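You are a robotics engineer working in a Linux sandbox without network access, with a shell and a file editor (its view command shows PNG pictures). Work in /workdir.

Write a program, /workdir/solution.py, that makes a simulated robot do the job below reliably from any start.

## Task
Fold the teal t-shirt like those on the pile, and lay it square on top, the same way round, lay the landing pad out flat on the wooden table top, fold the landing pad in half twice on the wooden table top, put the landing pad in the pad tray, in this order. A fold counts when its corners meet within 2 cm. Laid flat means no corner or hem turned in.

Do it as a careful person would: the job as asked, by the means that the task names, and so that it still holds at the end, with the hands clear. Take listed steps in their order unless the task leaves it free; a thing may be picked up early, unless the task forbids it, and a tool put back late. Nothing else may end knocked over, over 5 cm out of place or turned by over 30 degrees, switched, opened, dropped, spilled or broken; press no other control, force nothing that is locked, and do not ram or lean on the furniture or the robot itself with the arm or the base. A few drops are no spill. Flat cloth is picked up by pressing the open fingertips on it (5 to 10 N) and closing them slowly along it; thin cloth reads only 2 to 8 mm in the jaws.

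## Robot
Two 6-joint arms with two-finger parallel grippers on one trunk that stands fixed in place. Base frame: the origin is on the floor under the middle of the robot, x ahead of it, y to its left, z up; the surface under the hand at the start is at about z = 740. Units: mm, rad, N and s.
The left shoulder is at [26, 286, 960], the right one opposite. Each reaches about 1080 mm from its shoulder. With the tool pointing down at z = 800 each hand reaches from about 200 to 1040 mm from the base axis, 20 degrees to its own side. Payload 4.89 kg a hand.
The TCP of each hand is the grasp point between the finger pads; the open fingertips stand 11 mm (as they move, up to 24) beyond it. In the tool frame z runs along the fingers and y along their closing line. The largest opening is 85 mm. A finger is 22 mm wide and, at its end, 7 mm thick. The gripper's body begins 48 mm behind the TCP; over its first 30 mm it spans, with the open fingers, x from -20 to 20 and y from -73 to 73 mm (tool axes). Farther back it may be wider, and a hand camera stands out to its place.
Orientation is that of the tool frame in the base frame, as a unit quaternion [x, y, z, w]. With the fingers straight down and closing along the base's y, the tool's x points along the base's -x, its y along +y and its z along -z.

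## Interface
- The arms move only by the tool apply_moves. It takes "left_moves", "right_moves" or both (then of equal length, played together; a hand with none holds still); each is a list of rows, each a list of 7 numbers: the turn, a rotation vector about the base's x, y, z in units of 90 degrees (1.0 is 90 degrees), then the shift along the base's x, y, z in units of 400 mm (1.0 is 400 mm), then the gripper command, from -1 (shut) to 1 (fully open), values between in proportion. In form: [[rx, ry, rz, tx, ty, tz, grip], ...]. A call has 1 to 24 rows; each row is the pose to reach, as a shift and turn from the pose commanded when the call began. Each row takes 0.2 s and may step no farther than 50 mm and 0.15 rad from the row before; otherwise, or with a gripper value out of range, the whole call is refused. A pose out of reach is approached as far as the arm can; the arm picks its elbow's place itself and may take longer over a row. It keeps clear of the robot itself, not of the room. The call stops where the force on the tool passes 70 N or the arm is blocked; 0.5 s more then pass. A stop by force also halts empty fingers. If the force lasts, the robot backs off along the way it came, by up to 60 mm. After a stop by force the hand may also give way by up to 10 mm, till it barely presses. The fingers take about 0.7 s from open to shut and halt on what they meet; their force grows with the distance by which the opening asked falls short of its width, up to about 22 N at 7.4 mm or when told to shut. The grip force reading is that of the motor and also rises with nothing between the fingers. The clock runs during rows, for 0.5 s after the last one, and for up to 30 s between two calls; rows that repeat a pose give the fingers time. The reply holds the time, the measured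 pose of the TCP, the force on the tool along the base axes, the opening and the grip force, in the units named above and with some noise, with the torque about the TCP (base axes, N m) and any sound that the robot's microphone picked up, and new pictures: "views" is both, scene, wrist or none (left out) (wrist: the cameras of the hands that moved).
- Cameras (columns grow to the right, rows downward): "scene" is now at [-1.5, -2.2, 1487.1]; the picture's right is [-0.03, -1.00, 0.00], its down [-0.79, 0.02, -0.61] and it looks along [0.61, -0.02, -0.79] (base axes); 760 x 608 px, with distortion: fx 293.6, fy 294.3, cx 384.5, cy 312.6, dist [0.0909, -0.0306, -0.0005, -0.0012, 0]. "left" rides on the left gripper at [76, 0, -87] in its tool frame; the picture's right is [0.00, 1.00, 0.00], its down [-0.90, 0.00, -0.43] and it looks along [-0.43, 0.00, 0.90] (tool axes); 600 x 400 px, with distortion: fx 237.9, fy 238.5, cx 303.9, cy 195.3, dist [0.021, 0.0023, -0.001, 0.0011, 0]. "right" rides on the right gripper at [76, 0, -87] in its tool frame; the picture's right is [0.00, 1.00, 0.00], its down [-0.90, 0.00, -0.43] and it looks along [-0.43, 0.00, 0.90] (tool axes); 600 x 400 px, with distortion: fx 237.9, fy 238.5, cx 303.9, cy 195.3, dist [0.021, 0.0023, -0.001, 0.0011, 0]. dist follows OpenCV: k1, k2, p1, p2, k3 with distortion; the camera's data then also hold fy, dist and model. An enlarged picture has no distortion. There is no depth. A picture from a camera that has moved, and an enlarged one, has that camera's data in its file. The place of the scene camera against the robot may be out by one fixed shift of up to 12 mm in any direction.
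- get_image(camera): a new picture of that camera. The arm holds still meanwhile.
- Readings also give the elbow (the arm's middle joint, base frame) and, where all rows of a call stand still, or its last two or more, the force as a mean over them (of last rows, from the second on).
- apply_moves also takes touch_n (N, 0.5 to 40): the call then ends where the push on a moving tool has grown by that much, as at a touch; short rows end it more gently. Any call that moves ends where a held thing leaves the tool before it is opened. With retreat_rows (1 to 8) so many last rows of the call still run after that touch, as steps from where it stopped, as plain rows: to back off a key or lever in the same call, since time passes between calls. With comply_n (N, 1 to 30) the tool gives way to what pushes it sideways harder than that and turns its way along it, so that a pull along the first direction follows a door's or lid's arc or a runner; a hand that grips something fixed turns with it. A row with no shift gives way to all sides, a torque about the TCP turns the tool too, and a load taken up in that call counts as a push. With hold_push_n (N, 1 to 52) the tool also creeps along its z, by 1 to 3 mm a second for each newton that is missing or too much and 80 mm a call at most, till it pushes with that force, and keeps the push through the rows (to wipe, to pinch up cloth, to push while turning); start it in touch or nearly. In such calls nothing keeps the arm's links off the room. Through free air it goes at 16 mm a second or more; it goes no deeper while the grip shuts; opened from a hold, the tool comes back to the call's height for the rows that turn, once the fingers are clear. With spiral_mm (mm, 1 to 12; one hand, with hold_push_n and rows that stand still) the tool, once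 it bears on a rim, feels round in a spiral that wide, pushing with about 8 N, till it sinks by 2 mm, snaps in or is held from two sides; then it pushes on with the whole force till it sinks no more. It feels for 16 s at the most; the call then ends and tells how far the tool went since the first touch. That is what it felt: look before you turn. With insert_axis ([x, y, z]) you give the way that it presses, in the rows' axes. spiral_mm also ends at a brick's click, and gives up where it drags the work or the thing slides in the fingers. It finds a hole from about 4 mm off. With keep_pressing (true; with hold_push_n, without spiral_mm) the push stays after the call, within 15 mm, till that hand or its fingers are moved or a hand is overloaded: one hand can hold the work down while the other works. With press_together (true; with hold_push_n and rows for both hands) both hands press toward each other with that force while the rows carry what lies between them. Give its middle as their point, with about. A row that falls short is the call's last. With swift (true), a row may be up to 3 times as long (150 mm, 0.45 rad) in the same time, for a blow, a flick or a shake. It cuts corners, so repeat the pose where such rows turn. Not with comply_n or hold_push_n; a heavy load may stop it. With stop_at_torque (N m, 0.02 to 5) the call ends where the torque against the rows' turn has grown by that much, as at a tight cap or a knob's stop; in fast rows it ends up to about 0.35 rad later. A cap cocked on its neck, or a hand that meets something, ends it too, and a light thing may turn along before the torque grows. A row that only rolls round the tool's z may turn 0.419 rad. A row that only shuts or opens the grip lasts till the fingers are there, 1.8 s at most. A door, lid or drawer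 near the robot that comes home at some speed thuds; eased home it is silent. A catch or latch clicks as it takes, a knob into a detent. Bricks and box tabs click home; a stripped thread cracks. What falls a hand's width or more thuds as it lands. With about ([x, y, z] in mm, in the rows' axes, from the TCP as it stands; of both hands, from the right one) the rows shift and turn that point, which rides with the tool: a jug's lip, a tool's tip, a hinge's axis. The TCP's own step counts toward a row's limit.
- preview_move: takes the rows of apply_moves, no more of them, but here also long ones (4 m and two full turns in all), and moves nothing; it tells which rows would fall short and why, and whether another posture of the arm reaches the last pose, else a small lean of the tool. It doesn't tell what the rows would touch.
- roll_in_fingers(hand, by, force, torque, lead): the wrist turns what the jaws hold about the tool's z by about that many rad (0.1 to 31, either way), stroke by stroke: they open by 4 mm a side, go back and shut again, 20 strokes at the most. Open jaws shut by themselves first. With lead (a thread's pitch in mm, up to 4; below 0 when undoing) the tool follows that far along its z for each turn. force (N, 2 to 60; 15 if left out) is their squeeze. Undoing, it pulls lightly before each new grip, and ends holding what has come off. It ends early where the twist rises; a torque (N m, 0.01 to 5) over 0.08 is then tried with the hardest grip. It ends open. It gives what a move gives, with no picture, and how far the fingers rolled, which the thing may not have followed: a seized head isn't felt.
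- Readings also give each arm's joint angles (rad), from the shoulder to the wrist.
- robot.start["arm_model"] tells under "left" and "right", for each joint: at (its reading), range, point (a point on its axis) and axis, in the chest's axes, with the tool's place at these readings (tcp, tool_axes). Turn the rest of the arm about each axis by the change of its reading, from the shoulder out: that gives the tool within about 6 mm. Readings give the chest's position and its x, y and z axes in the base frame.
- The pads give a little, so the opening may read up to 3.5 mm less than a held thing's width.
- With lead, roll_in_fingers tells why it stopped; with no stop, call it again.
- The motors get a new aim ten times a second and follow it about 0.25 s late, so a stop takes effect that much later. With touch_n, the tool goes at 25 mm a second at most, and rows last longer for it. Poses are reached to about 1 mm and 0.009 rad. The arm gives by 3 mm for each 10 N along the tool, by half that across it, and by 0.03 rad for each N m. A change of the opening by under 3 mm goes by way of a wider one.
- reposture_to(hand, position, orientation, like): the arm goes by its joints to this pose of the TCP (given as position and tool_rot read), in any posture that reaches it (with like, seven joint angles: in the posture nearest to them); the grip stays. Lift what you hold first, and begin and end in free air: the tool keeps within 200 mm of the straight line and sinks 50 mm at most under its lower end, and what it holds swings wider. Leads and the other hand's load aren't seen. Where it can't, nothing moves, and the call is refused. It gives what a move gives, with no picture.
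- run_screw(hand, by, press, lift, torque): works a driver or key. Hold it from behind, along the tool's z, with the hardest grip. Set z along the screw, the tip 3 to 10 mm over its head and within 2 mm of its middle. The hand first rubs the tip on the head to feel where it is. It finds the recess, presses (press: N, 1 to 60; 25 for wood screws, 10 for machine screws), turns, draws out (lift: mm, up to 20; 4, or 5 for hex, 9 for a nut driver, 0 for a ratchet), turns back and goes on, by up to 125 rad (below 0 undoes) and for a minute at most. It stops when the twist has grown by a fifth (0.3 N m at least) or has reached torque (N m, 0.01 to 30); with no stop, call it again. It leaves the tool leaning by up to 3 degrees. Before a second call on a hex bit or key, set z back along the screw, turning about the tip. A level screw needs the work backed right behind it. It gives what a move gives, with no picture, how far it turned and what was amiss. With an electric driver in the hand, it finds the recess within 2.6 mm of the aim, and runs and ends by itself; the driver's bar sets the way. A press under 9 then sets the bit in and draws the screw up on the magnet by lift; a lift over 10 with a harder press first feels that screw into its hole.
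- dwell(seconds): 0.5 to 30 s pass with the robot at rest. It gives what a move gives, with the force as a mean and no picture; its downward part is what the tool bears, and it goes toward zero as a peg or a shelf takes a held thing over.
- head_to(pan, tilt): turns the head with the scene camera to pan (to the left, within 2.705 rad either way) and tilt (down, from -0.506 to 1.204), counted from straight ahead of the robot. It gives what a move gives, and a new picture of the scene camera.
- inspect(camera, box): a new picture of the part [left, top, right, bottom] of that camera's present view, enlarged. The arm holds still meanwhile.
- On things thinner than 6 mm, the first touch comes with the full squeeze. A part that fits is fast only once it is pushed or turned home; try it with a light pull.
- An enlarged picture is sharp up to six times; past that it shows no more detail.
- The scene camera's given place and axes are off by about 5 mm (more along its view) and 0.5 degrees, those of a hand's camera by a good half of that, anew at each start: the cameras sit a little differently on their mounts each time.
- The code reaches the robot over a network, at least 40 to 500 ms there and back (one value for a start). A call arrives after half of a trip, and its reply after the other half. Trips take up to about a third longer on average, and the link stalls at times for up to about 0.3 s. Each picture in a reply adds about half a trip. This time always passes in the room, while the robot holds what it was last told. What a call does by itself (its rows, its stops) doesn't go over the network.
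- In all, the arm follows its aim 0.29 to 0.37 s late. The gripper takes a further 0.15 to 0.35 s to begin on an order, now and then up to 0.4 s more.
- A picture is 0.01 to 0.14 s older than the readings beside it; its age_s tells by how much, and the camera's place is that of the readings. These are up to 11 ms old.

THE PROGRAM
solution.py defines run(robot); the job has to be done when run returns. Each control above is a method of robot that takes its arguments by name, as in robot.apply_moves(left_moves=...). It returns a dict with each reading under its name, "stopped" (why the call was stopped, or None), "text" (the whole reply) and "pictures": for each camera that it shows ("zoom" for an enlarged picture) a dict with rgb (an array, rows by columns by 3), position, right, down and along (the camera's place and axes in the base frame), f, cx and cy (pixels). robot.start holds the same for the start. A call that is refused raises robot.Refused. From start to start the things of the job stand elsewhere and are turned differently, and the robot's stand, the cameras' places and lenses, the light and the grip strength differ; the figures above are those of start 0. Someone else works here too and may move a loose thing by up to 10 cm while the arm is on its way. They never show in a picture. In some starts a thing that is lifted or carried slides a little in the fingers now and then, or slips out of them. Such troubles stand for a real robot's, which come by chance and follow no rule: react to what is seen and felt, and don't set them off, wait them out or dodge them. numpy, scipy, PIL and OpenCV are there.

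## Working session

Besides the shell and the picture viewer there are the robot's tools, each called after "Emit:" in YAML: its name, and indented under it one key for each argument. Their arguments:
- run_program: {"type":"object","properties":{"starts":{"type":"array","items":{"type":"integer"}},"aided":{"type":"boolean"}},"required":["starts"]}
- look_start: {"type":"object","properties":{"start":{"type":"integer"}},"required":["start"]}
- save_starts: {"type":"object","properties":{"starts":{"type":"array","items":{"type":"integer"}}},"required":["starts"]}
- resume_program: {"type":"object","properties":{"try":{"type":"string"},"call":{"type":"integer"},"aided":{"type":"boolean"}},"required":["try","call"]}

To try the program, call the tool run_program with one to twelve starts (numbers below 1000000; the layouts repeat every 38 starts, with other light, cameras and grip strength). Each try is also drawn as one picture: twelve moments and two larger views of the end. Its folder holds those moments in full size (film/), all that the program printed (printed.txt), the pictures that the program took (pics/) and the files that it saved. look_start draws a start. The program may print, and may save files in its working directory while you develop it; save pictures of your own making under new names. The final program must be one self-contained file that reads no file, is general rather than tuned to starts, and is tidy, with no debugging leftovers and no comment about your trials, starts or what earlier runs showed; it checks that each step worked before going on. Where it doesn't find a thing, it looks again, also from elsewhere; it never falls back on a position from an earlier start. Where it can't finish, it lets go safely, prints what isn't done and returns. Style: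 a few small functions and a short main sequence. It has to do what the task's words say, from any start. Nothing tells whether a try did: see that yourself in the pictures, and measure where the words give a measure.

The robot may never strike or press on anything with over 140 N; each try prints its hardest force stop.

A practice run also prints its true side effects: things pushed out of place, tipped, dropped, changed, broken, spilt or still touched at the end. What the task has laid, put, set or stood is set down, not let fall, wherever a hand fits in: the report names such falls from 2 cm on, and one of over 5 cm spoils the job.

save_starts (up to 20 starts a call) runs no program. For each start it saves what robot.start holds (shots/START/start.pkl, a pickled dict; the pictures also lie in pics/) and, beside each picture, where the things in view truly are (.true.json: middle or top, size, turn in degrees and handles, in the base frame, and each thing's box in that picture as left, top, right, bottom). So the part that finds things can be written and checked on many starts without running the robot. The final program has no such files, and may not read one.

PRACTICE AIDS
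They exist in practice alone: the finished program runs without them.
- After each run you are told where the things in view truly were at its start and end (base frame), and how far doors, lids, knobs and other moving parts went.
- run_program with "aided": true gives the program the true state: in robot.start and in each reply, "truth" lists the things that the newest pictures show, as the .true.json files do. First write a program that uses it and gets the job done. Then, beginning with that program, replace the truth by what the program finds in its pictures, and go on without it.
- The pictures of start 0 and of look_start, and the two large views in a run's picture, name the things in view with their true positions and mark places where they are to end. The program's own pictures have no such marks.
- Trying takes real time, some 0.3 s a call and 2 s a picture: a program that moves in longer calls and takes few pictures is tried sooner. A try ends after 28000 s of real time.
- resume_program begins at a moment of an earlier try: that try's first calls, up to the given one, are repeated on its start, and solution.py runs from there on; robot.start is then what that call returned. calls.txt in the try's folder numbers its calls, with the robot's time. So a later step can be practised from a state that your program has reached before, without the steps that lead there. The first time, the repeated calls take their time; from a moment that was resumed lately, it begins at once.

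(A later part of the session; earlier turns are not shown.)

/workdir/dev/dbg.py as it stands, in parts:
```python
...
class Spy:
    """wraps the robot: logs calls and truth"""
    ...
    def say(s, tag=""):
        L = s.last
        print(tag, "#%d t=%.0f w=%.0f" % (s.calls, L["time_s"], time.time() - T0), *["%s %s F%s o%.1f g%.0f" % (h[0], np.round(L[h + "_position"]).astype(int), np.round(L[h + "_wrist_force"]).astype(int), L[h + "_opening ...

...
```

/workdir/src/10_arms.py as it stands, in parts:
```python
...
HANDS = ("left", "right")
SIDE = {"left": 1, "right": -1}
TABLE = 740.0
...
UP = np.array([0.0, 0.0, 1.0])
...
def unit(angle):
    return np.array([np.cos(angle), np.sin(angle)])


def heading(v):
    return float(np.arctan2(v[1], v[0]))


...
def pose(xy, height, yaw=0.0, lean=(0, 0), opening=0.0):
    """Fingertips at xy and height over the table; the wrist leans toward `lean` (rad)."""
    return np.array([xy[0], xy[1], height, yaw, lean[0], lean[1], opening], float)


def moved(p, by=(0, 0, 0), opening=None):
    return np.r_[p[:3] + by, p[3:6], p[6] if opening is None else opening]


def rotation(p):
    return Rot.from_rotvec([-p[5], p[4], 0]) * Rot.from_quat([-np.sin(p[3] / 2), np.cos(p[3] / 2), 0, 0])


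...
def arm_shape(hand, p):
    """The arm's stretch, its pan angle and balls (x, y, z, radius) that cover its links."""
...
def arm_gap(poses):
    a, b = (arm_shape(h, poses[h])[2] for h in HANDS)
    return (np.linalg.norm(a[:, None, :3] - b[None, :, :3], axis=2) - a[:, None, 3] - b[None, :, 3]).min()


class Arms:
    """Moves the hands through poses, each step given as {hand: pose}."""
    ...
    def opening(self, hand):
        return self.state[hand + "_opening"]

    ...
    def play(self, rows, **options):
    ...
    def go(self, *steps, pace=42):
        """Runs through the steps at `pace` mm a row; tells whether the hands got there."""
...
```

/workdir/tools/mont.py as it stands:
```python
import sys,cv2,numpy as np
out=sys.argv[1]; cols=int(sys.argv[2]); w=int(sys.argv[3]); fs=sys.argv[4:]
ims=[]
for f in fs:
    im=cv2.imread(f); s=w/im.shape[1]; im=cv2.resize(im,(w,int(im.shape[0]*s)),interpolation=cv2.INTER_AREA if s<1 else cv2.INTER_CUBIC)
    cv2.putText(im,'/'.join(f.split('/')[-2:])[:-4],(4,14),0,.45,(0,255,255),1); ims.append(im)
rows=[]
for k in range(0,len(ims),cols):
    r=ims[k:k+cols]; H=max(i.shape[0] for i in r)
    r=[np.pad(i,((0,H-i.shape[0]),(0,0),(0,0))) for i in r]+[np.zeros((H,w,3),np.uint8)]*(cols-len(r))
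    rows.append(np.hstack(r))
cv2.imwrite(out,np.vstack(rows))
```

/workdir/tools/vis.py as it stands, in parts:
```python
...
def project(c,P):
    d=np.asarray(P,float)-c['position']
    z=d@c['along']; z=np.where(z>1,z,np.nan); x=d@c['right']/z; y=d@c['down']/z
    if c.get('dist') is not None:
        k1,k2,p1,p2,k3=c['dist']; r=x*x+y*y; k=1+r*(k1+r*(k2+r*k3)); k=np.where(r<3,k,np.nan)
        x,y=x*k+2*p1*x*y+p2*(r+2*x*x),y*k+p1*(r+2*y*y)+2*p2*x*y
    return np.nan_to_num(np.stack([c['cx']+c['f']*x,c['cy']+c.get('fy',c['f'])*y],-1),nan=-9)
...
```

View /workdir/my/a.png

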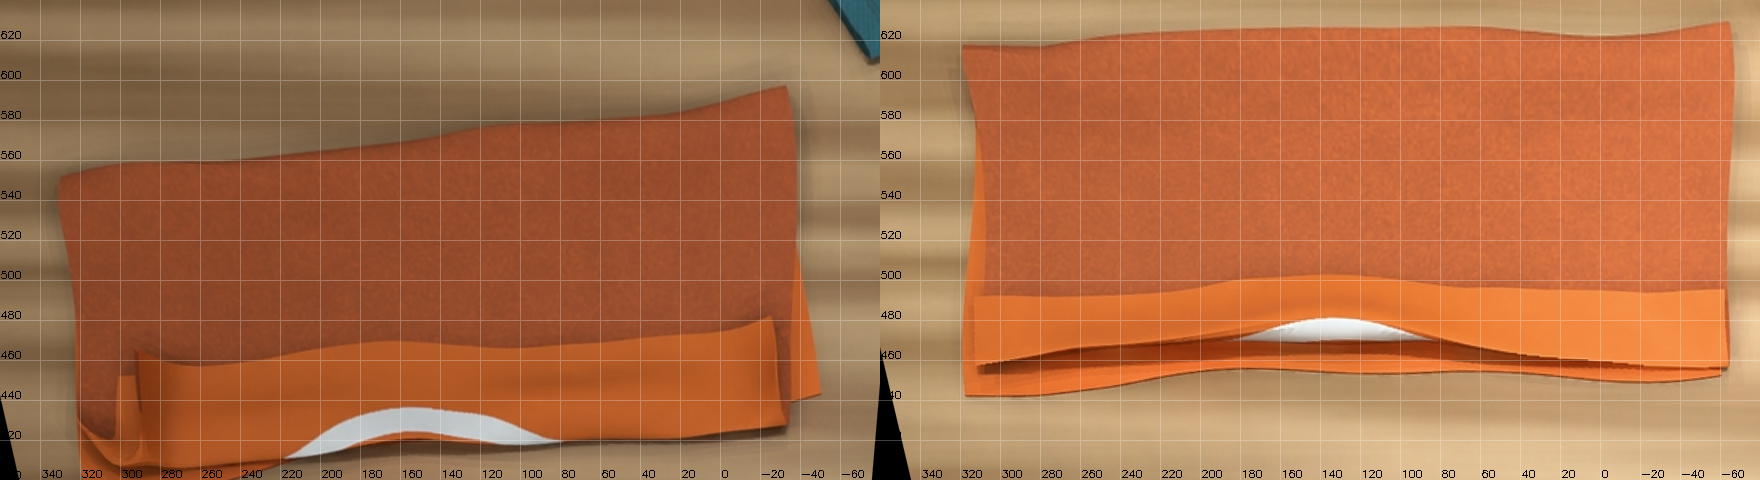

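```bash
cd /workdir && python3 tools/mont.py my/m0.png 5 380 shots/{1,3,5,8,13,17,20,26,31,35}/pics/000_scene.png; python3 - <<'E'
import sys,pickle,cv2,json,numpy as np
sys.path.insert(0,'tools'); from vis import *
np.set_printoptions(suppress=True,precision=2,linewidth=200)
R={}
for k in range(38):
    c=pickle.load(open(f'shots/{k}/start.pkl','rb'))['pictures']['scene']
    t={o['name']:o for o in json.load(open(f'shots/{k}/pics/000_scene.true.json'))['things']}
    T=np.array(t['wooden table top']['top'])
    def col(P,n):
        uv=project(c,P).round().astype(int); p=np.median(c['rgb'][uv[:,1],uv[:,0]],0).astype(float)
        R.setdefault(n,[]).append([np.log(p[0]/p[1]),np.log(p[2]/p[1]),p.max()])
    g=np.array([(x,y,0) for x in range(-20,21,5) for y in range(-20,21,5)])
    col(T+(-250,0,0)+g,'shirt'); col(T+(-280,-240,0)+g*2,'wood')
    if 'pad tray' in t: col(t['pad tray']['top']+g*4,'tray')
    if 'landing pad' in t: col(t['landing pad']['centre']+g*4,'pad')
for n,v in R.items(): print(n,*np.percentile(v,[0,10,50,90,100],axis=0))
E
```

```text
Traceback (most recent call last):
  File "<stdin>", line 14, in <module>
KeyError: 'top'
```

View /workdir/my/m0.png

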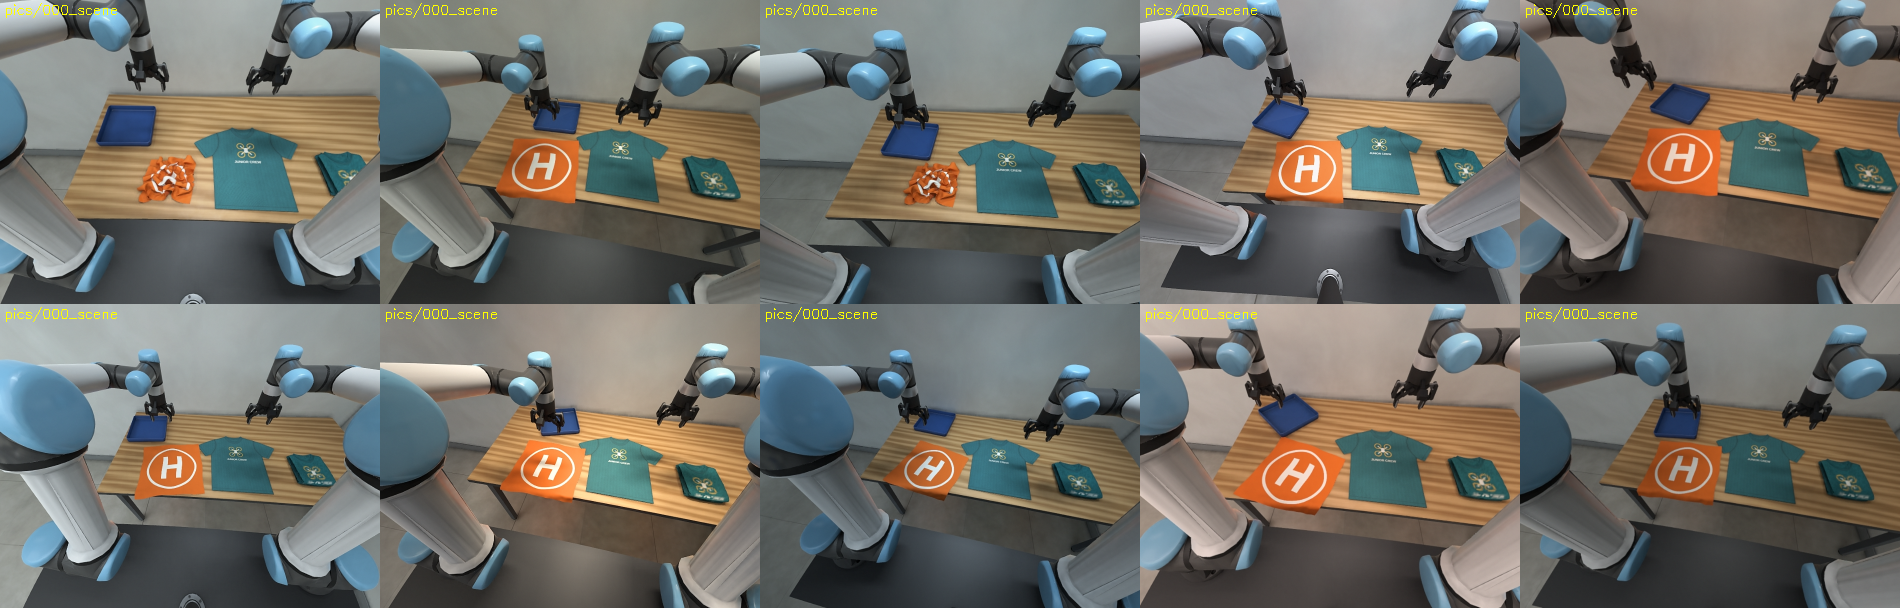

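```bash
cd /workdir && python3 - <<'E'
import sys,pickle,cv2,json,glob,numpy as np
sys.path.insert(0,'tools'); from vis import *
np.set_printoptions(suppress=True,precision=2,linewidth=200)
R={}
for k in range(38):
    c=pickle.load(open(f'shots/{k}/start.pkl','rb'))['pictures']['scene']
    t={}
    for o in json.load(open(f'shots/{k}/pics/000_scene.true.json'))['things']: t.setdefault(o['name'],{}).update(o)
    T=np.array(t['wooden table top']['top'])
    def col(P,n):
        uv=project(c,P).round().astype(int); p=np.median(c['rgb'][uv[:,1],uv[:,0]],0).astype(float)
        R.setdefault(n,[]).append([np.log(p[0]/p[1]),np.log(p[2]/p[1]),p.max()])
    g=np.array([(x,y,0) for x in range(-20,21,5) for y in range(-20,21,5)])
    col(T+(-250,0,0)+g,'shirt'); col(T+(-280,-240,0)+g*2,'wood')
    if 'pad tray' in t: col(t['pad tray']['top']+g*4,'tray')
    if 'landing pad' in t: col(t['landing pad']['centre']+g*7,'pad')
for n,v in R.items(): print(n,*np.percentile(v,[0,10,50,90,100],axis=0))
ims=[]
for f in sorted(glob.glob('runs/011*/0?_fold1.pkl')+glob.glob('runs/010*/02_fold1.pkl'))[::2]:
    p=pickle.load(open(f,'rb'))['rgb'].astype(np.float32); p=cv2.GaussianBlur(p,(0,0),1)+4
    a=np.log(p[...,0]/p[...,1]);b=np.log(p[...,2]/p[...,1])
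    H=np.histogram2d(-b.ravel(),a.ravel(),[200,250],[[-.8,1.2],[-1.25,1.25]])[0]
    im=cv2.applyColorMap(np.clip(np.log1p(H)*28,0,255).astype(np.uint8),cv2.COLORMAP_HOT); im[80,:]=im[:,125]=im[:,185]=(255,100,0); ims.append(im)
cv2.imwrite('my/a.png',np.vstack([np.hstack(ims[:6]),np.hstack(ims[6:12])]))
print({k:(v if k!='rgb' else v.shape) for k,v in pickle.load(open(f,'rb')).items() if k!='truth'})
E
```

```text
shirt [-0.75 -0.04 81.  ] [-0.68 -0.02 89.4 ] [ -0.62   0.05 110.  ] [ -0.55   0.1  152.9 ] [ -0.49   0.13 168.  ]
wood [  0.16  -0.48 102.  ] [  0.17  -0.46 124.7 ] [  0.23  -0.39 161.5 ] [  0.28  -0.32 197.  ] [  0.34  -0.3  220.  ]
tray [-0.56  0.4  76.  ] [-0.52  0.47 96.3 ] [ -0.46   0.53 113.  ] [ -0.39   0.58 140.  ] [ -0.35   0.62 151.  ]
pad [  0.38  -0.99 136.  ] [  0.43  -0.98 159.5 ] [  0.63  -0.85 207.  ] [  0.69  -0.43 245.5 ] [  0.77  -0.34 255.  ]
{'position': array([  -3.6,    8.4, 1484.8]), 'right': array([ 0.1, -1. ,  0. ]), 'down': array([-0.8 , -0.08, -0.59]), 'along': array([ 0.59,  0.06, -0.81]), 'f': 1340.5, 'cx': 173.6, 'cy': 349.6, 'age_s': 0.023, 'rgb': (607, 760, 3)}
```

View /workdir/my/a.png

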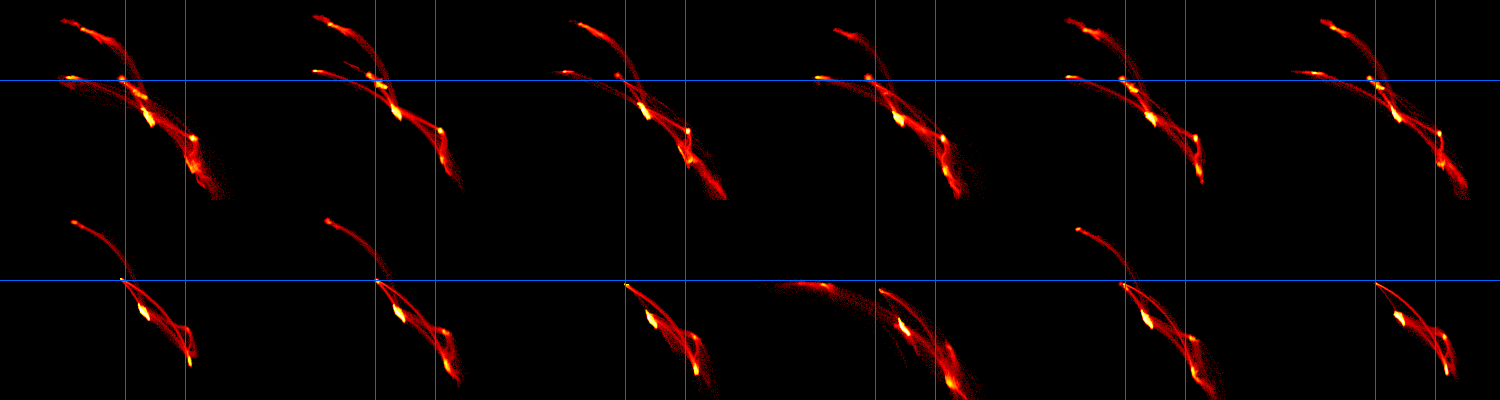

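```bash
cd /workdir && cat > src/20_eye.py <<'E'


# ---------------------------------------------------------------- pictures

# log(red / green) and log(blue / green), counted from those of the wood
TINTS = {"wood": (0, 0), "face": (0.43, -0.49), "back": (0.43, -0.17), "grey": (-0.22, 0.35),
         "teal": (-0.8, 0.42), "blue": (-0.69, 0.9), "joint": (-0.58, 0.57)}


def project(cam, points):
    seen = (np.asarray(points, float) - cam["position"]) @ np.c_[cam["right"], cam["down"], cam["along"]]
    flat = seen[..., :2] / np.maximum(seen[..., 2:], 1)
    k1, k2 = cam.get("dist", (0, 0))[:2]
    r2 = np.minimum((flat ** 2).sum(-1, keepdims=True), 2)
    return flat * (1 + k1 * r2 + k2 * r2 ** 2) * cam["f"] + (cam["cx"], cam["cy"])


def raised(xy, height):
    xy = np.atleast_2d(xy)
    return np.c_[xy, np.full(len(xy), TABLE + height)]


def corrected(cam, error):
    turn = Rot.from_rotvec(error[3:])
    return {**cam, "position": cam["position"] + error[:3], **{k: turn.apply(cam[k]) for k in ("right", "down", "along")}}


def area(outline):
    return cv2.contourArea(np.float32(outline))


def morph(mask, how, size):
    return cv2.morphologyEx(np.uint8(mask), how, cv2.getStructuringElement(cv2.MORPH_ELLIPSE, (size | 1, size | 1)))


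class View:
    """An undistorted picture with its pixels sorted by colour."""

    def __init__(self, cam):
        self.cam = cam
        logs = np.log(cv2.GaussianBlur(np.float32(cam["rgb"]), (0, 0), 1) + 4)
        tint = logs[..., ::2] - logs[..., 1:2]
        wood = np.abs(tint - (0.24, -0.39)).max(-1) < 0.16
        tint -= np.median(tint[wood], 0) if wood.any() else (0.24, -0.39)
        self.light = logs[..., 1] - np.median(logs[wood | ~wood.any(), 1])
        self.kind = np.argmin([np.linalg.norm(tint - t, axis=-1) for t in TINTS.values()], 0)

    def mask(self, *names):
        return np.isin(self.kind, [list(TINTS).index(n) for n in names])

    def on_plane(self, pixels, height):
        c = self.cam
        flat = (np.atleast_2d(pixels) - (c["cx"], c["cy"])) / c["f"]
        rays = flat @ [c["right"], c["down"]] + c["along"]
        return c["position"][:2] + rays[:, :2] * (TABLE + height - c["position"][2]) / np.minimum(rays[:, 2:], -0.05)

    def outlines(self, mask, height):
        """The outlines of the mask's patches in mm, the largest first."""
        found = cv2.findContours(morph(mask, cv2.MORPH_OPEN, 3), cv2.RETR_EXTERNAL, cv2.CHAIN_APPROX_NONE)[0]
        return [self.on_plane(c[:, 0], height) for c in sorted(found, key=cv2.contourArea, reverse=True)]


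class Eye:
    """Takes enlarged pictures of places on the table."""

    def __init__(self, robot):
        self.robot, self.scene, self.error = robot, robot.start["pictures"]["scene"], np.zeros(6)

    def look(self, xy, radius, height=0, camera="scene"):
        cam = self.scene if camera == "scene" else self.robot.get_image(camera=camera)["pictures"][camera]
        rim = project(cam, raised([xy + radius * unit(a) for a in np.arange(16) * np.pi / 8], height))
        size = np.array(cam["rgb"].shape[1::-1])
        low = np.clip(rim.min(0), 0, size - 60)
        box = np.r_[low, np.clip(rim.max(0), low + 60, size)].astype(int).tolist()
        zoom = self.robot.inspect(camera=camera, box=box)["pictures"]["zoom"]
        return View(corrected(zoom, self.error * (camera == "scene")))

    def fingertip(self, p):
        """The camera, the near edge of the shut fingertips at pose p, and its pixel."""
        view = self.look(p[:2], 130, p[2])
        edge = p[:3] + TABLE * UP + rotation(p).apply([11, 0, 0])
        at, back = project(view.cam, [edge, edge - rotation(p).apply(UP)])
        step = at - back
        pixels = np.argwhere(morph(view.mask("grey") & (view.light < -0.75), cv2.MORPH_OPEN, 5))[:, ::-1]
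        ahead, aside = ((pixels - at) @ np.c_[step, [-step[1], step[0]]] / (step @ step)).T
        near = (np.abs(aside) < 45) & (np.abs(ahead) < 45)
        if not near.any():
            return None
        end = np.percentile(ahead[near], 99.5)
        middle = np.mean(aside[near & (ahead > end - 14)])
        return view.cam, edge, at + end * step + middle * np.array([-step[1], step[0]])

    def calibrate(self, arms):
        """Finds how the scene camera sits on its mount, from where it sees the fingertips."""
        sights = []
        for spots in (((720, 150), (720, -450)), ((470, 100), (520, -380)), ((480, -80), (740, -240))):
            arms.go({h: pose(xy, 90, heading(xy), 0.45 * unit(heading(xy))) for h, xy in zip(HANDS, spots)})
            sights += filter(None, (self.fingertip(arms.at(h)) for h in HANDS))
        scale = np.repeat([8, 0.008], 3)

        def misfit(e):
            return np.concatenate([e] + [(project(corrected(c, e * scale), p) - seen) * 1000 / c["f"] for c, p, seen in sights])
        self.sights = sights
        self.error = least_squares(misfit, np.zeros(6), loss="soft_l1").x * scale
E
cat > dev/x.py <<'E'

A = lambda *v: np.array(v, float)
Q = np.pi / 4
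def short(o): return 13.0 * (o / 85.0) ** 2.3

def pinch(a, at, push=8, tries=3):
    todo = dict(at)
    for k in range(tries):
        a.go({h: moved(p, (0, 0, 25 if k else 60)) for h, p in todo.items()})
        a.go({h: moved(p, (0, 0, -short(p[6]))) for h, p in todo.items()}, pace=25)
        now = {h: a.at(h) for h in todo}
        shut = {h: moved(p, opening=0) for h, p in now.items()}
        a.play([now, now, shut, shut], hold_push_n=push)
        a.play([{h: moved(a.at(h), 1.5 * UP) for h in todo}] * 3)
        a.robot.say("   squeezed")
        todo = {h: at[h] for h in todo if a.opening(h) < 0.8}
        if not todo: return

def letgo(a, hands, o=20, back=40):
    op = {h: moved(a.at(h), opening=o) for h in hands}
    a.go(op)
    out = {h: moved(p, -rotation(p).apply(back * UP)) for h, p in op.items()}
    a.go(out, pace=15); a.go({h: moved(p, 90 * UP) for h, p in out.items()})

def park(a):
    a.go({"left": pose((560, 560), 300), "right": pose((560, -660), 300)})

def clear_shirt(a, T):
    pinch(a, {"right": pose(T + (-60, -40), 4, 0, opening=66)})
    a.go({"right": pose(T + (0, -150), 60)}, {"right": pose(T + (60, -200), 380)}, {"right": pose(T + (170, -420), 380)}, {"right": pose(T + (170, -440), 70)})
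    letgo(a, ["right"], 60)

def two(c, th, w, u, z, t=0, o=0, out=0, turn=2 * Q):
    U, V = unit(th), unit(th + 2 * Q)
    return {h: pose(c + u * U + SIDE[h] * w * V, z, th - SIDE[h] * turn, t * U + out * SIDE[h] * V, o) for h in HANDS}

def tension(a):
    d = a.at("left")[:2] - a.at("right")[:2]
    return round((np.array(a.state["right_wrist_force"]) - a.state["left_wrist_force"])[:2] @ d / np.linalg.norm(d) / 2, 1)
E
cat > dev/e10.py <<'E'

def run(robot):
    s = Spy(robot); a = Arms(s); var = s.k // 38 - 6; eye = Eye(s)
    T = np.array(s.truth["wooden table top"]["top"][:2])
    C3 = lambda: np.array(s.truth["landing pad"]["own_corners"])
    C = lambda: C3()[:, :2]
    eye.calibrate(a); print("CAL", eye.error[:3], eye.error[3:] * 57.3); pickle.dump((eye.sights, eye.error), open("cal.pkl", "wb"))
    park(a); s.zoom("shirt", T - (100, 0), 260); s.zoom("pad", C().mean(0), 260)
    clear_shirt(a, T)
    c = C(); th = heading(c[3] - c[2]) - 2 * Q; m = c[2:].mean(0) - 190 * unit(th)
    u, w, turn, o, z, zr = [(154, 174, 2 * Q, 48, 2, 25), (174, 154, 0, 48, 2, 25), (170, 170, -Q, 85, 0, 15), (158, 158, -Q, 48, 2, 25)][var % 4]
    pinch(a, two(m, th, w, u, z, o=o, turn=turn), 7)
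    F = []
    for dw in (0, 3, 6, 9, 12):
        P = two(m, th, w + dw, u, 50, turn=turn); a.go(P, P, P, P); F.append(tension(a))
        if F[-1] > 2.5: break
    print("TENS", var % 4, F); w += dw
    m1, t1 = A(600, -80), .7
    K = lambda c, th, u, z: two(c, th, w, u, z, turn=turn)
    if var < 8:
        a.go(K(m, th, 100, 200), K(m, th, 60, 400), K(m1, t1, -210, 395))
        a.go(K(m1, t1, -200, 350), K(m1, t1, u - 40, 45), K(m1, t1, u, zr), pace=30)
    else:
        a.go(K(A(500, 0), -.3, u, 45), K(A(500, -160), .3, u, 45), K(m1, t1, u - 70, 45), K(m1, t1, u, zr), pace=30)
    print("TENS", tension(a))
    letgo(a, HANDS, 60); park(a); s.zoom("flat", m1, 260)
    print("FLAT", s.truth["landing pad"]["lies_open"], s.truth["landing pad"]["top_z"], np.linalg.norm(C() - np.roll(C(), 1, 0), axis=1).round())
    c = C(); m1 = c.mean(0); t1 = heading(c[3] + c[2] - c[0] - c[1]); U = unit(t1); V = unit(t1 + 2 * Q)
    P = two(m1, t1, 172, 0, 2, o=48); du = (0, 3, 6)[var % 3]
    for h, (i, j) in zip(HANDS, ([0, 3], [1, 2])): P[h][:2] = c[i] + (190 - du) * unit(heading(c[j] - c[i])) - SIDE[h] * 17 * V
    d = P["left"][:2] - P["right"][:2]; w = np.linalg.norm(d) / 2; t1 = heading(d) - 2 * Q
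    pinch(a, P, 7); F = []
    for dw in (0, 3, 6, 9, 12):
        P = two(m1, t1, w + dw, 0, 50); a.go(P, P, P, P); F.append(tension(a))
        if F[-1] > 2.5: break
    print("TENS", F); w += dw
    a.go(two(m1, t1, w, 0, 215), two(m1, t1, w, -110, 215), pace=30); print("HANG", C3()[:, 2] - 740)
    a.go(two(m1, t1, w, -105, 180), two(m1, t1, w, 80, 10, .6), pace=20)
    letgo(a, HANDS); park(a); s.zoom("fold1", m1, 220)
    c = C(); R = np.c_[U, V]; print("FOLD1", du, ((c[0] - c[3]) @ R).round(), ((c[1] - c[2]) @ R).round())
    e = c.mean(0); t1 = heading(c[0] + c[3] - c[1] - c[2]) - 2 * Q; U = unit(t1); V = unit(t1 + 2 * Q); R = np.c_[U, V]
    for r, vs in enumerate(((125, -55), (45, -135))):
        k = (var // 2 + 3 * r) % 6
        d, lean, o, turn = [(8, .2, 56, 0), (2, .2, 56, 0), (14, .4, 66, 0), (22, .07, 64, 2 * Q), (22, .2, 64, 2 * Q), (12, .07, 80, Q)][k]
        view = eye.look(m1, 260)
        out = (view.outlines(morph(view.mask("face", "back"), cv2.MORPH_CLOSE, 41), 2)[0] - e) @ R
        top = (view.outlines(morph(view.mask("face"), cv2.MORPH_CLOSE, 41), 4)[0] - e) @ R
        P = {}; ex = []
        for h, v in zip(HANDS, vs):
            u0, u1 = (q[np.abs(q[:, 1] - v) < 10, 0].min() for q in (out, top)); ex.append(round(u1 - u0))
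            P[h] = pose(e + v * V + (u0 + d) * U, 4 + lean * (11 if turn == 0 else 35), t1 - SIDE[h] * turn, -lean * U, o)
        pinch(a, P, 8, 1)
        low = {h: a.at(h) for h in HANDS}
        for _ in range(2): a.go({h: moved(p, 35 * UP) for h, p in low.items()})
        s.zoom("p%d" % k, e, 150); print("RES", k, r, ex, [a.opening(h) for h in HANDS])
        if r: break
        a.go({h: moved(p, 6 * UP) for h, p in low.items()})
        letgo(a, HANDS, 50); park(a)
E
cat src/10_arms.py src/20_eye.py dev/dbg.py dev/x.py dev/e10.py > solution.py; python3 -m py_compile solution.py; python3 - <<'E'
exec(open('/workdir/src/10_arms.py').read()+open('/workdir/src/20_eye.py').read())
for spots in (((720, 150), (720, -450)), ((470, 100), (520, -380)), ((480, -80), (740, -240))):
    P={h: pose(xy, 90, heading(xy), 0.45 * unit(heading(xy))) for h, xy in zip(HANDS, spots)}
    print([arm_shape(h,p)[0] for h,p in P.items()],arm_gap(P))
import pickle,time
c=pickle.load(open('/workdir/runs/011_start252/02_fold1.pkl','rb')); t=time.time(); v=View(corrected(c,np.zeros(6))); print(time.time()-t, area(v.outlines(morph(v.mask("face", "back"), cv2.MORPH_CLOSE, 41), 2)[0]))
s=pickle.load(open('/workdir/shots/3/start.pkl','rb')); print(project(s['pictures']['scene'],raised([500,0],0)))
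E
```

```text
[np.float64(725.2520628177093), np.float64(678.3249218561335)] 427.91275209717605
[np.float64(515.7272019821318), np.float64(471.54282236521124)] 387.0941772955844
[np.float64(658.3506456613413), np.float64(717.0416966657939)] 138.57291938501228
0.18233561515808105 72949.12226533229
[[420.70585317 337.53052359]]
```

```bash
cd /workdir && ls && cat src/10_arms.py src/20_eye.py
```

```text
__pycache__
dev
my
pics
runs
shots
solution.py
src
start0
tools
import cv2
import numpy as np
from scipy import ndimage
from scipy.optimize import least_squares
from scipy.spatial import cKDTree
from scipy.spatial.transform import Rotation as Rot

HANDS = ("left", "right")
SIDE = {"left": 1, "right": -1}
TABLE = 740.0
TIP = 24.0                  # shut fingertips beyond the TCP
REACH = 803.0               # usable stretch from shoulder to wrist
UP = np.array([0.0, 0.0, 1.0])


class Failed(Exception):
    """A step did not work out."""


def unit(angle):
    return np.array([np.cos(angle), np.sin(angle)])


def heading(v):
    return float(np.arctan2(v[1], v[0]))


def wrap(angle, period=2 * np.pi):
    return (angle + period / 2) % period - period / 2


# ---------------------------------------------------------------- arms

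def pose(xy, height, yaw=0.0, lean=(0, 0), opening=0.0):
    """Fingertips at xy and height over the table; the wrist leans toward `lean` (rad)."""
    return np.array([xy[0], xy[1], height, yaw, lean[0], lean[1], opening], float)


def moved(p, by=(0, 0, 0), opening=None):
    return np.r_[p[:3] + by, p[3:6], p[6] if opening is None else opening]


def rotation(p):
    return Rot.from_rotvec([-p[5], p[4], 0]) * Rot.from_quat([-np.sin(p[3] / 2), np.cos(p[3] / 2), 0, 0])


def tcp(p):
    return p[:3] + TABLE * UP - rotation(p).apply(TIP * UP)


def arm_shape(hand, p):
    """The arm's stretch, its pan angle and balls (x, y, z, radius) that cover its links."""
    tx, ty, tz = rotation(p).as_matrix().T
    base = np.array([60.0, 420.0 * SIDE[hand], 960.0])
    tip = p[:3] + TABLE * UP
    wrist = tip - 266 * tz
    span = max(np.hypot(*(wrist - base)[:2]), 135)
    pan = heading(wrist - base) + SIDE[hand] * np.arcsin(134 / span)
    out, left = np.r_[unit(pan), 0], np.r_[unit(pan + np.pi / 2), 0]
    inward = -SIDE[hand] * left
    link = np.cross(tz, left)
    link /= np.linalg.norm(link)
    knuckle = wrist - 100 * link
    far, high = (knuckle - base) @ out, (knuckle - base)[2]
    stretch = np.hypot(far, high)
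    rise = np.arctan2(high, far) + np.arccos(np.clip((stretch ** 2 + 425 ** 2 - 392 ** 2) / (850 * stretch), -1, 1))
    elbow = base + 425 * (np.cos(rise) * out + np.sin(rise) * UP)
    rods = [(base - 120 * UP, base, 70, 3), (base, base + 150 * inward, 62, 3),
            (base + 138 * inward, elbow + 138 * inward, 56, 9), (elbow, elbow + 150 * inward, 62, 3),
            (elbow, knuckle - 127 * inward, 44, 9), (knuckle - 145 * inward, knuckle, 44, 4),
            (knuckle - 20 * link, wrist, 44, 4), (wrist - 20 * tz, tip - 110 * tz, 44, 5),
            (tip - 90 * tz - 42 * ty, tip - 90 * tz + 42 * ty, 26, 3),
            (tip - 115 * tz + 50 * tx, tip - 115 * tz + 80 * tx, 25, 2), (tip - 50 * tz, tip - 12 * tz, 18, 2)]
    balls = [np.c_[np.linspace(a, b, n), np.full(n, r)] for a, b, r, n in rods]
    return stretch, pan, np.vstack(balls)


def reaching(hand, p):
    """The pose, leaned toward the shoulder as far as it takes to reach it."""
    home = np.array([60, 420 * SIDE[hand]]) - p[:2]
    p = p.copy()
    for _ in range(40):
        if arm_shape(hand, p)[0] <= REACH:
            break
        p[4:6] += 0.03 * home / np.linalg.norm(home)
    return p


def arm_gap(poses):
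    a, b = (arm_shape(h, poses[h])[2] for h in HANDS)
    return (np.linalg.norm(a[:, None, :3] - b[None, :, :3], axis=2) - a[:, None, 3] - b[None, :, 3]).min()


class Arms:
    """Moves the hands through poses, each step given as {hand: pose}."""

    def __init__(self, robot):
        self.robot, self.state = robot, robot.start
        self.grip = {h: self.opening(h) if self.opening(h) > 18 else 0.0 for h in HANDS}

    def opening(self, hand):
        return self.state[hand + "_opening"]

    def at(self, hand):
        rot = Rot.from_quat(self.state[hand + "_tool_rot"])
        back = -rot.apply(UP)
        lean = back[:2] / np.sinc(np.arccos(min(back[2], 1.0)) / np.pi)
        ahead = (Rot.from_rotvec([lean[1], -lean[0], 0]) * rot).apply([-1, 0, 0])
        tip = np.array(self.state[hand + "_position"]) - TIP * back
        pan = -SIDE[hand] * self.state[hand + "_joint angles"][0]
        return pose(tip, tip[2] - TABLE, pan + wrap(heading(ahead) - pan), lean, self.grip[hand])

    def play(self, rows, **options):
        moves = {}
        for h in rows[0]:
            now = self.at(h)
            moves[h + "_moves"] = [np.r_[(rotation(r[h]) * rotation(now).inv()).as_rotvec() / (np.pi / 2),
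                                         (tcp(r[h]) - tcp(now)) / 400,
                                         np.clip(r[h][6] / 42.5 - 1, -1, 1)].tolist() for r in rows]
        self.state = self.robot.apply_moves(**moves, **options)
        self.grip.update({h: p[6] for h, p in rows[-1].items()})

    def go(self, *steps, pace=42):
        """Runs through the steps at `pace` mm a row; tells whether the hands got there."""
        now = {h: self.at(h) for h in HANDS if any(h in s for s in steps)}
        rows = []
        for step in steps:
            goal = {**now, **{h: reaching(h, p) for h, p in step.items()}}
            change = [goal[h] - now[h] for h in now]
            n = int(max(max(np.linalg.norm(d[:3]) / pace, np.linalg.norm(d[3:6]) / 0.11) for d in change)) + 1
            rows += [{h: now[h] + (goal[h] - now[h]) * (i + 1) / n for h in now} for i in range(n)]
            now = goal
        for i in range(0, len(rows), 24):
            part = rows[i:i + 24]
            self.play(part)
            miss = [self.at(h) - p for h, p in part[-1].items()]
            if self.state["stopped"] or any(np.linalg.norm(d[:3]) > 5 or np.linalg.norm(d[3:6]) > 0.03 for d in miss):
                return False
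        return True


# ---------------------------------------------------------------- pictures

# log(red / green) and log(blue / green), counted from those of the wood
TINTS = {"wood": (0, 0), "face": (0.43, -0.49), "back": (0.43, -0.17), "grey": (-0.22, 0.35),
         "teal": (-0.8, 0.42), "blue": (-0.69, 0.9), "joint": (-0.58, 0.57)}


def project(cam, points):
    seen = (np.asarray(points, float) - cam["position"]) @ np.c_[cam["right"], cam["down"], cam["along"]]
    flat = seen[..., :2] / np.maximum(seen[..., 2:], 1)
    k1, k2 = cam.get("dist", (0, 0))[:2]
    r2 = np.minimum((flat ** 2).sum(-1, keepdims=True), 2)
    return flat * (1 + k1 * r2 + k2 * r2 ** 2) * cam["f"] + (cam["cx"], cam["cy"])


def raised(xy, height):
    xy = np.atleast_2d(xy)
    return np.c_[xy, np.full(len(xy), TABLE + height)]


def corrected(cam, error):
    turn = Rot.from_rotvec(error[3:])
    return {**cam, "position": cam["position"] + error[:3], **{k: turn.apply(cam[k]) for k in ("right", "down", "along")}}


def area(outline):
    return cv2.contourArea(np.float32(outline))


def morph(mask, how, size):
    return cv2.morphologyEx(np.uint8(mask), how, cv2.getStructuringElement(cv2.MORPH_ELLIPSE, (size | 1, size | 1)))


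class View:
    """An undistorted picture with its pixels sorted by colour."""

    def __init__(self, cam):
        self.cam = cam
        logs = np.log(cv2.GaussianBlur(np.float32(cam["rgb"]), (0, 0), 1) + 4)
        tint = logs[..., ::2] - logs[..., 1:2]
        wood = np.abs(tint - (0.24, -0.39)).max(-1) < 0.16
        tint -= np.median(tint[wood], 0) if wood.any() else (0.24, -0.39)
        self.light = logs[..., 1] - np.median(logs[wood | ~wood.any(), 1])
        self.kind = np.argmin([np.linalg.norm(tint - t, axis=-1) for t in TINTS.values()], 0)

    def mask(self, *names):
        return np.isin(self.kind, [list(TINTS).index(n) for n in names])

    def on_plane(self, pixels, height):
        c = self.cam
        flat = (np.atleast_2d(pixels) - (c["cx"], c["cy"])) / c["f"]
        rays = flat @ [c["right"], c["down"]] + c["along"]
        return c["position"][:2] + rays[:, :2] * (TABLE + height - c["position"][2]) / np.minimum(rays[:, 2:], -0.05)

    def outlines(self, mask, height):
        """The outlines of the mask's patches in mm, the largest first."""
        found = cv2.findContours(morph(mask, cv2.MORPH_OPEN, 3), cv2.RETR_EXTERNAL, cv2.CHAIN_APPROX_NONE)[0]
        return [self.on_plane(c[:, 0], height) for c in sorted(found, key=cv2.contourArea, reverse=True)]


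class Eye:
    """Takes enlarged pictures of places on the table."""

    def __init__(self, robot):
        self.robot, self.scene, self.error = robot, robot.start["pictures"]["scene"], np.zeros(6)

    def look(self, xy, radius, height=0, camera="scene"):
        cam = self.scene if camera == "scene" else self.robot.get_image(camera=camera)["pictures"][camera]
        rim = project(cam, raised([xy + radius * unit(a) for a in np.arange(16) * np.pi / 8], height))
        size = np.array(cam["rgb"].shape[1::-1])
        low = np.clip(rim.min(0), 0, size - 60)
        box = np.r_[low, np.clip(rim.max(0), low + 60, size)].astype(int).tolist()
        zoom = self.robot.inspect(camera=camera, box=box)["pictures"]["zoom"]
        return View(corrected(zoom, self.error * (camera == "scene")))

    def fingertip(self, p):
        """The camera, the near edge of the shut fingertips at pose p, and its pixel."""
        view = self.look(p[:2], 130, p[2])
        edge = p[:3] + TABLE * UP + rotation(p).apply([11, 0, 0])
        at, back = project(view.cam, [edge, edge - rotation(p).apply(UP)])
        step = at - back
        pixels = np.argwhere(morph(view.mask("grey") & (view.light < -0.75), cv2.MORPH_OPEN, 5))[:, ::-1]
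        ahead, aside = ((pixels - at) @ np.c_[step, [-step[1], step[0]]] / (step @ step)).T
        near = (np.abs(aside) < 45) & (np.abs(ahead) < 45)
        if not near.any():
            return None
        end = np.percentile(ahead[near], 99.5)
        middle = np.mean(aside[near & (ahead > end - 14)])
        return view.cam, edge, at + end * step + middle * np.array([-step[1], step[0]])

    def calibrate(self, arms):
        """Finds how the scene camera sits on its mount, from where it sees the fingertips."""
        sights = []
        for spots in (((720, 150), (720, -450)), ((470, 100), (520, -380)), ((480, -80), (740, -240))):
            arms.go({h: pose(xy, 90, heading(xy), 0.45 * unit(heading(xy))) for h, xy in zip(HANDS, spots)})
            sights += filter(None, (self.fingertip(arms.at(h)) for h in HANDS))
        scale = np.repeat([8, 0.008], 3)

        def misfit(e):
            return np.concatenate([e] + [(project(corrected(c, e * scale), p) - seen) * 1000 / c["f"] for c, p, seen in sights])
        self.sights = sights
        self.error = least_squares(misfit, np.zeros(6), loss="soft_l1").x * scale
```

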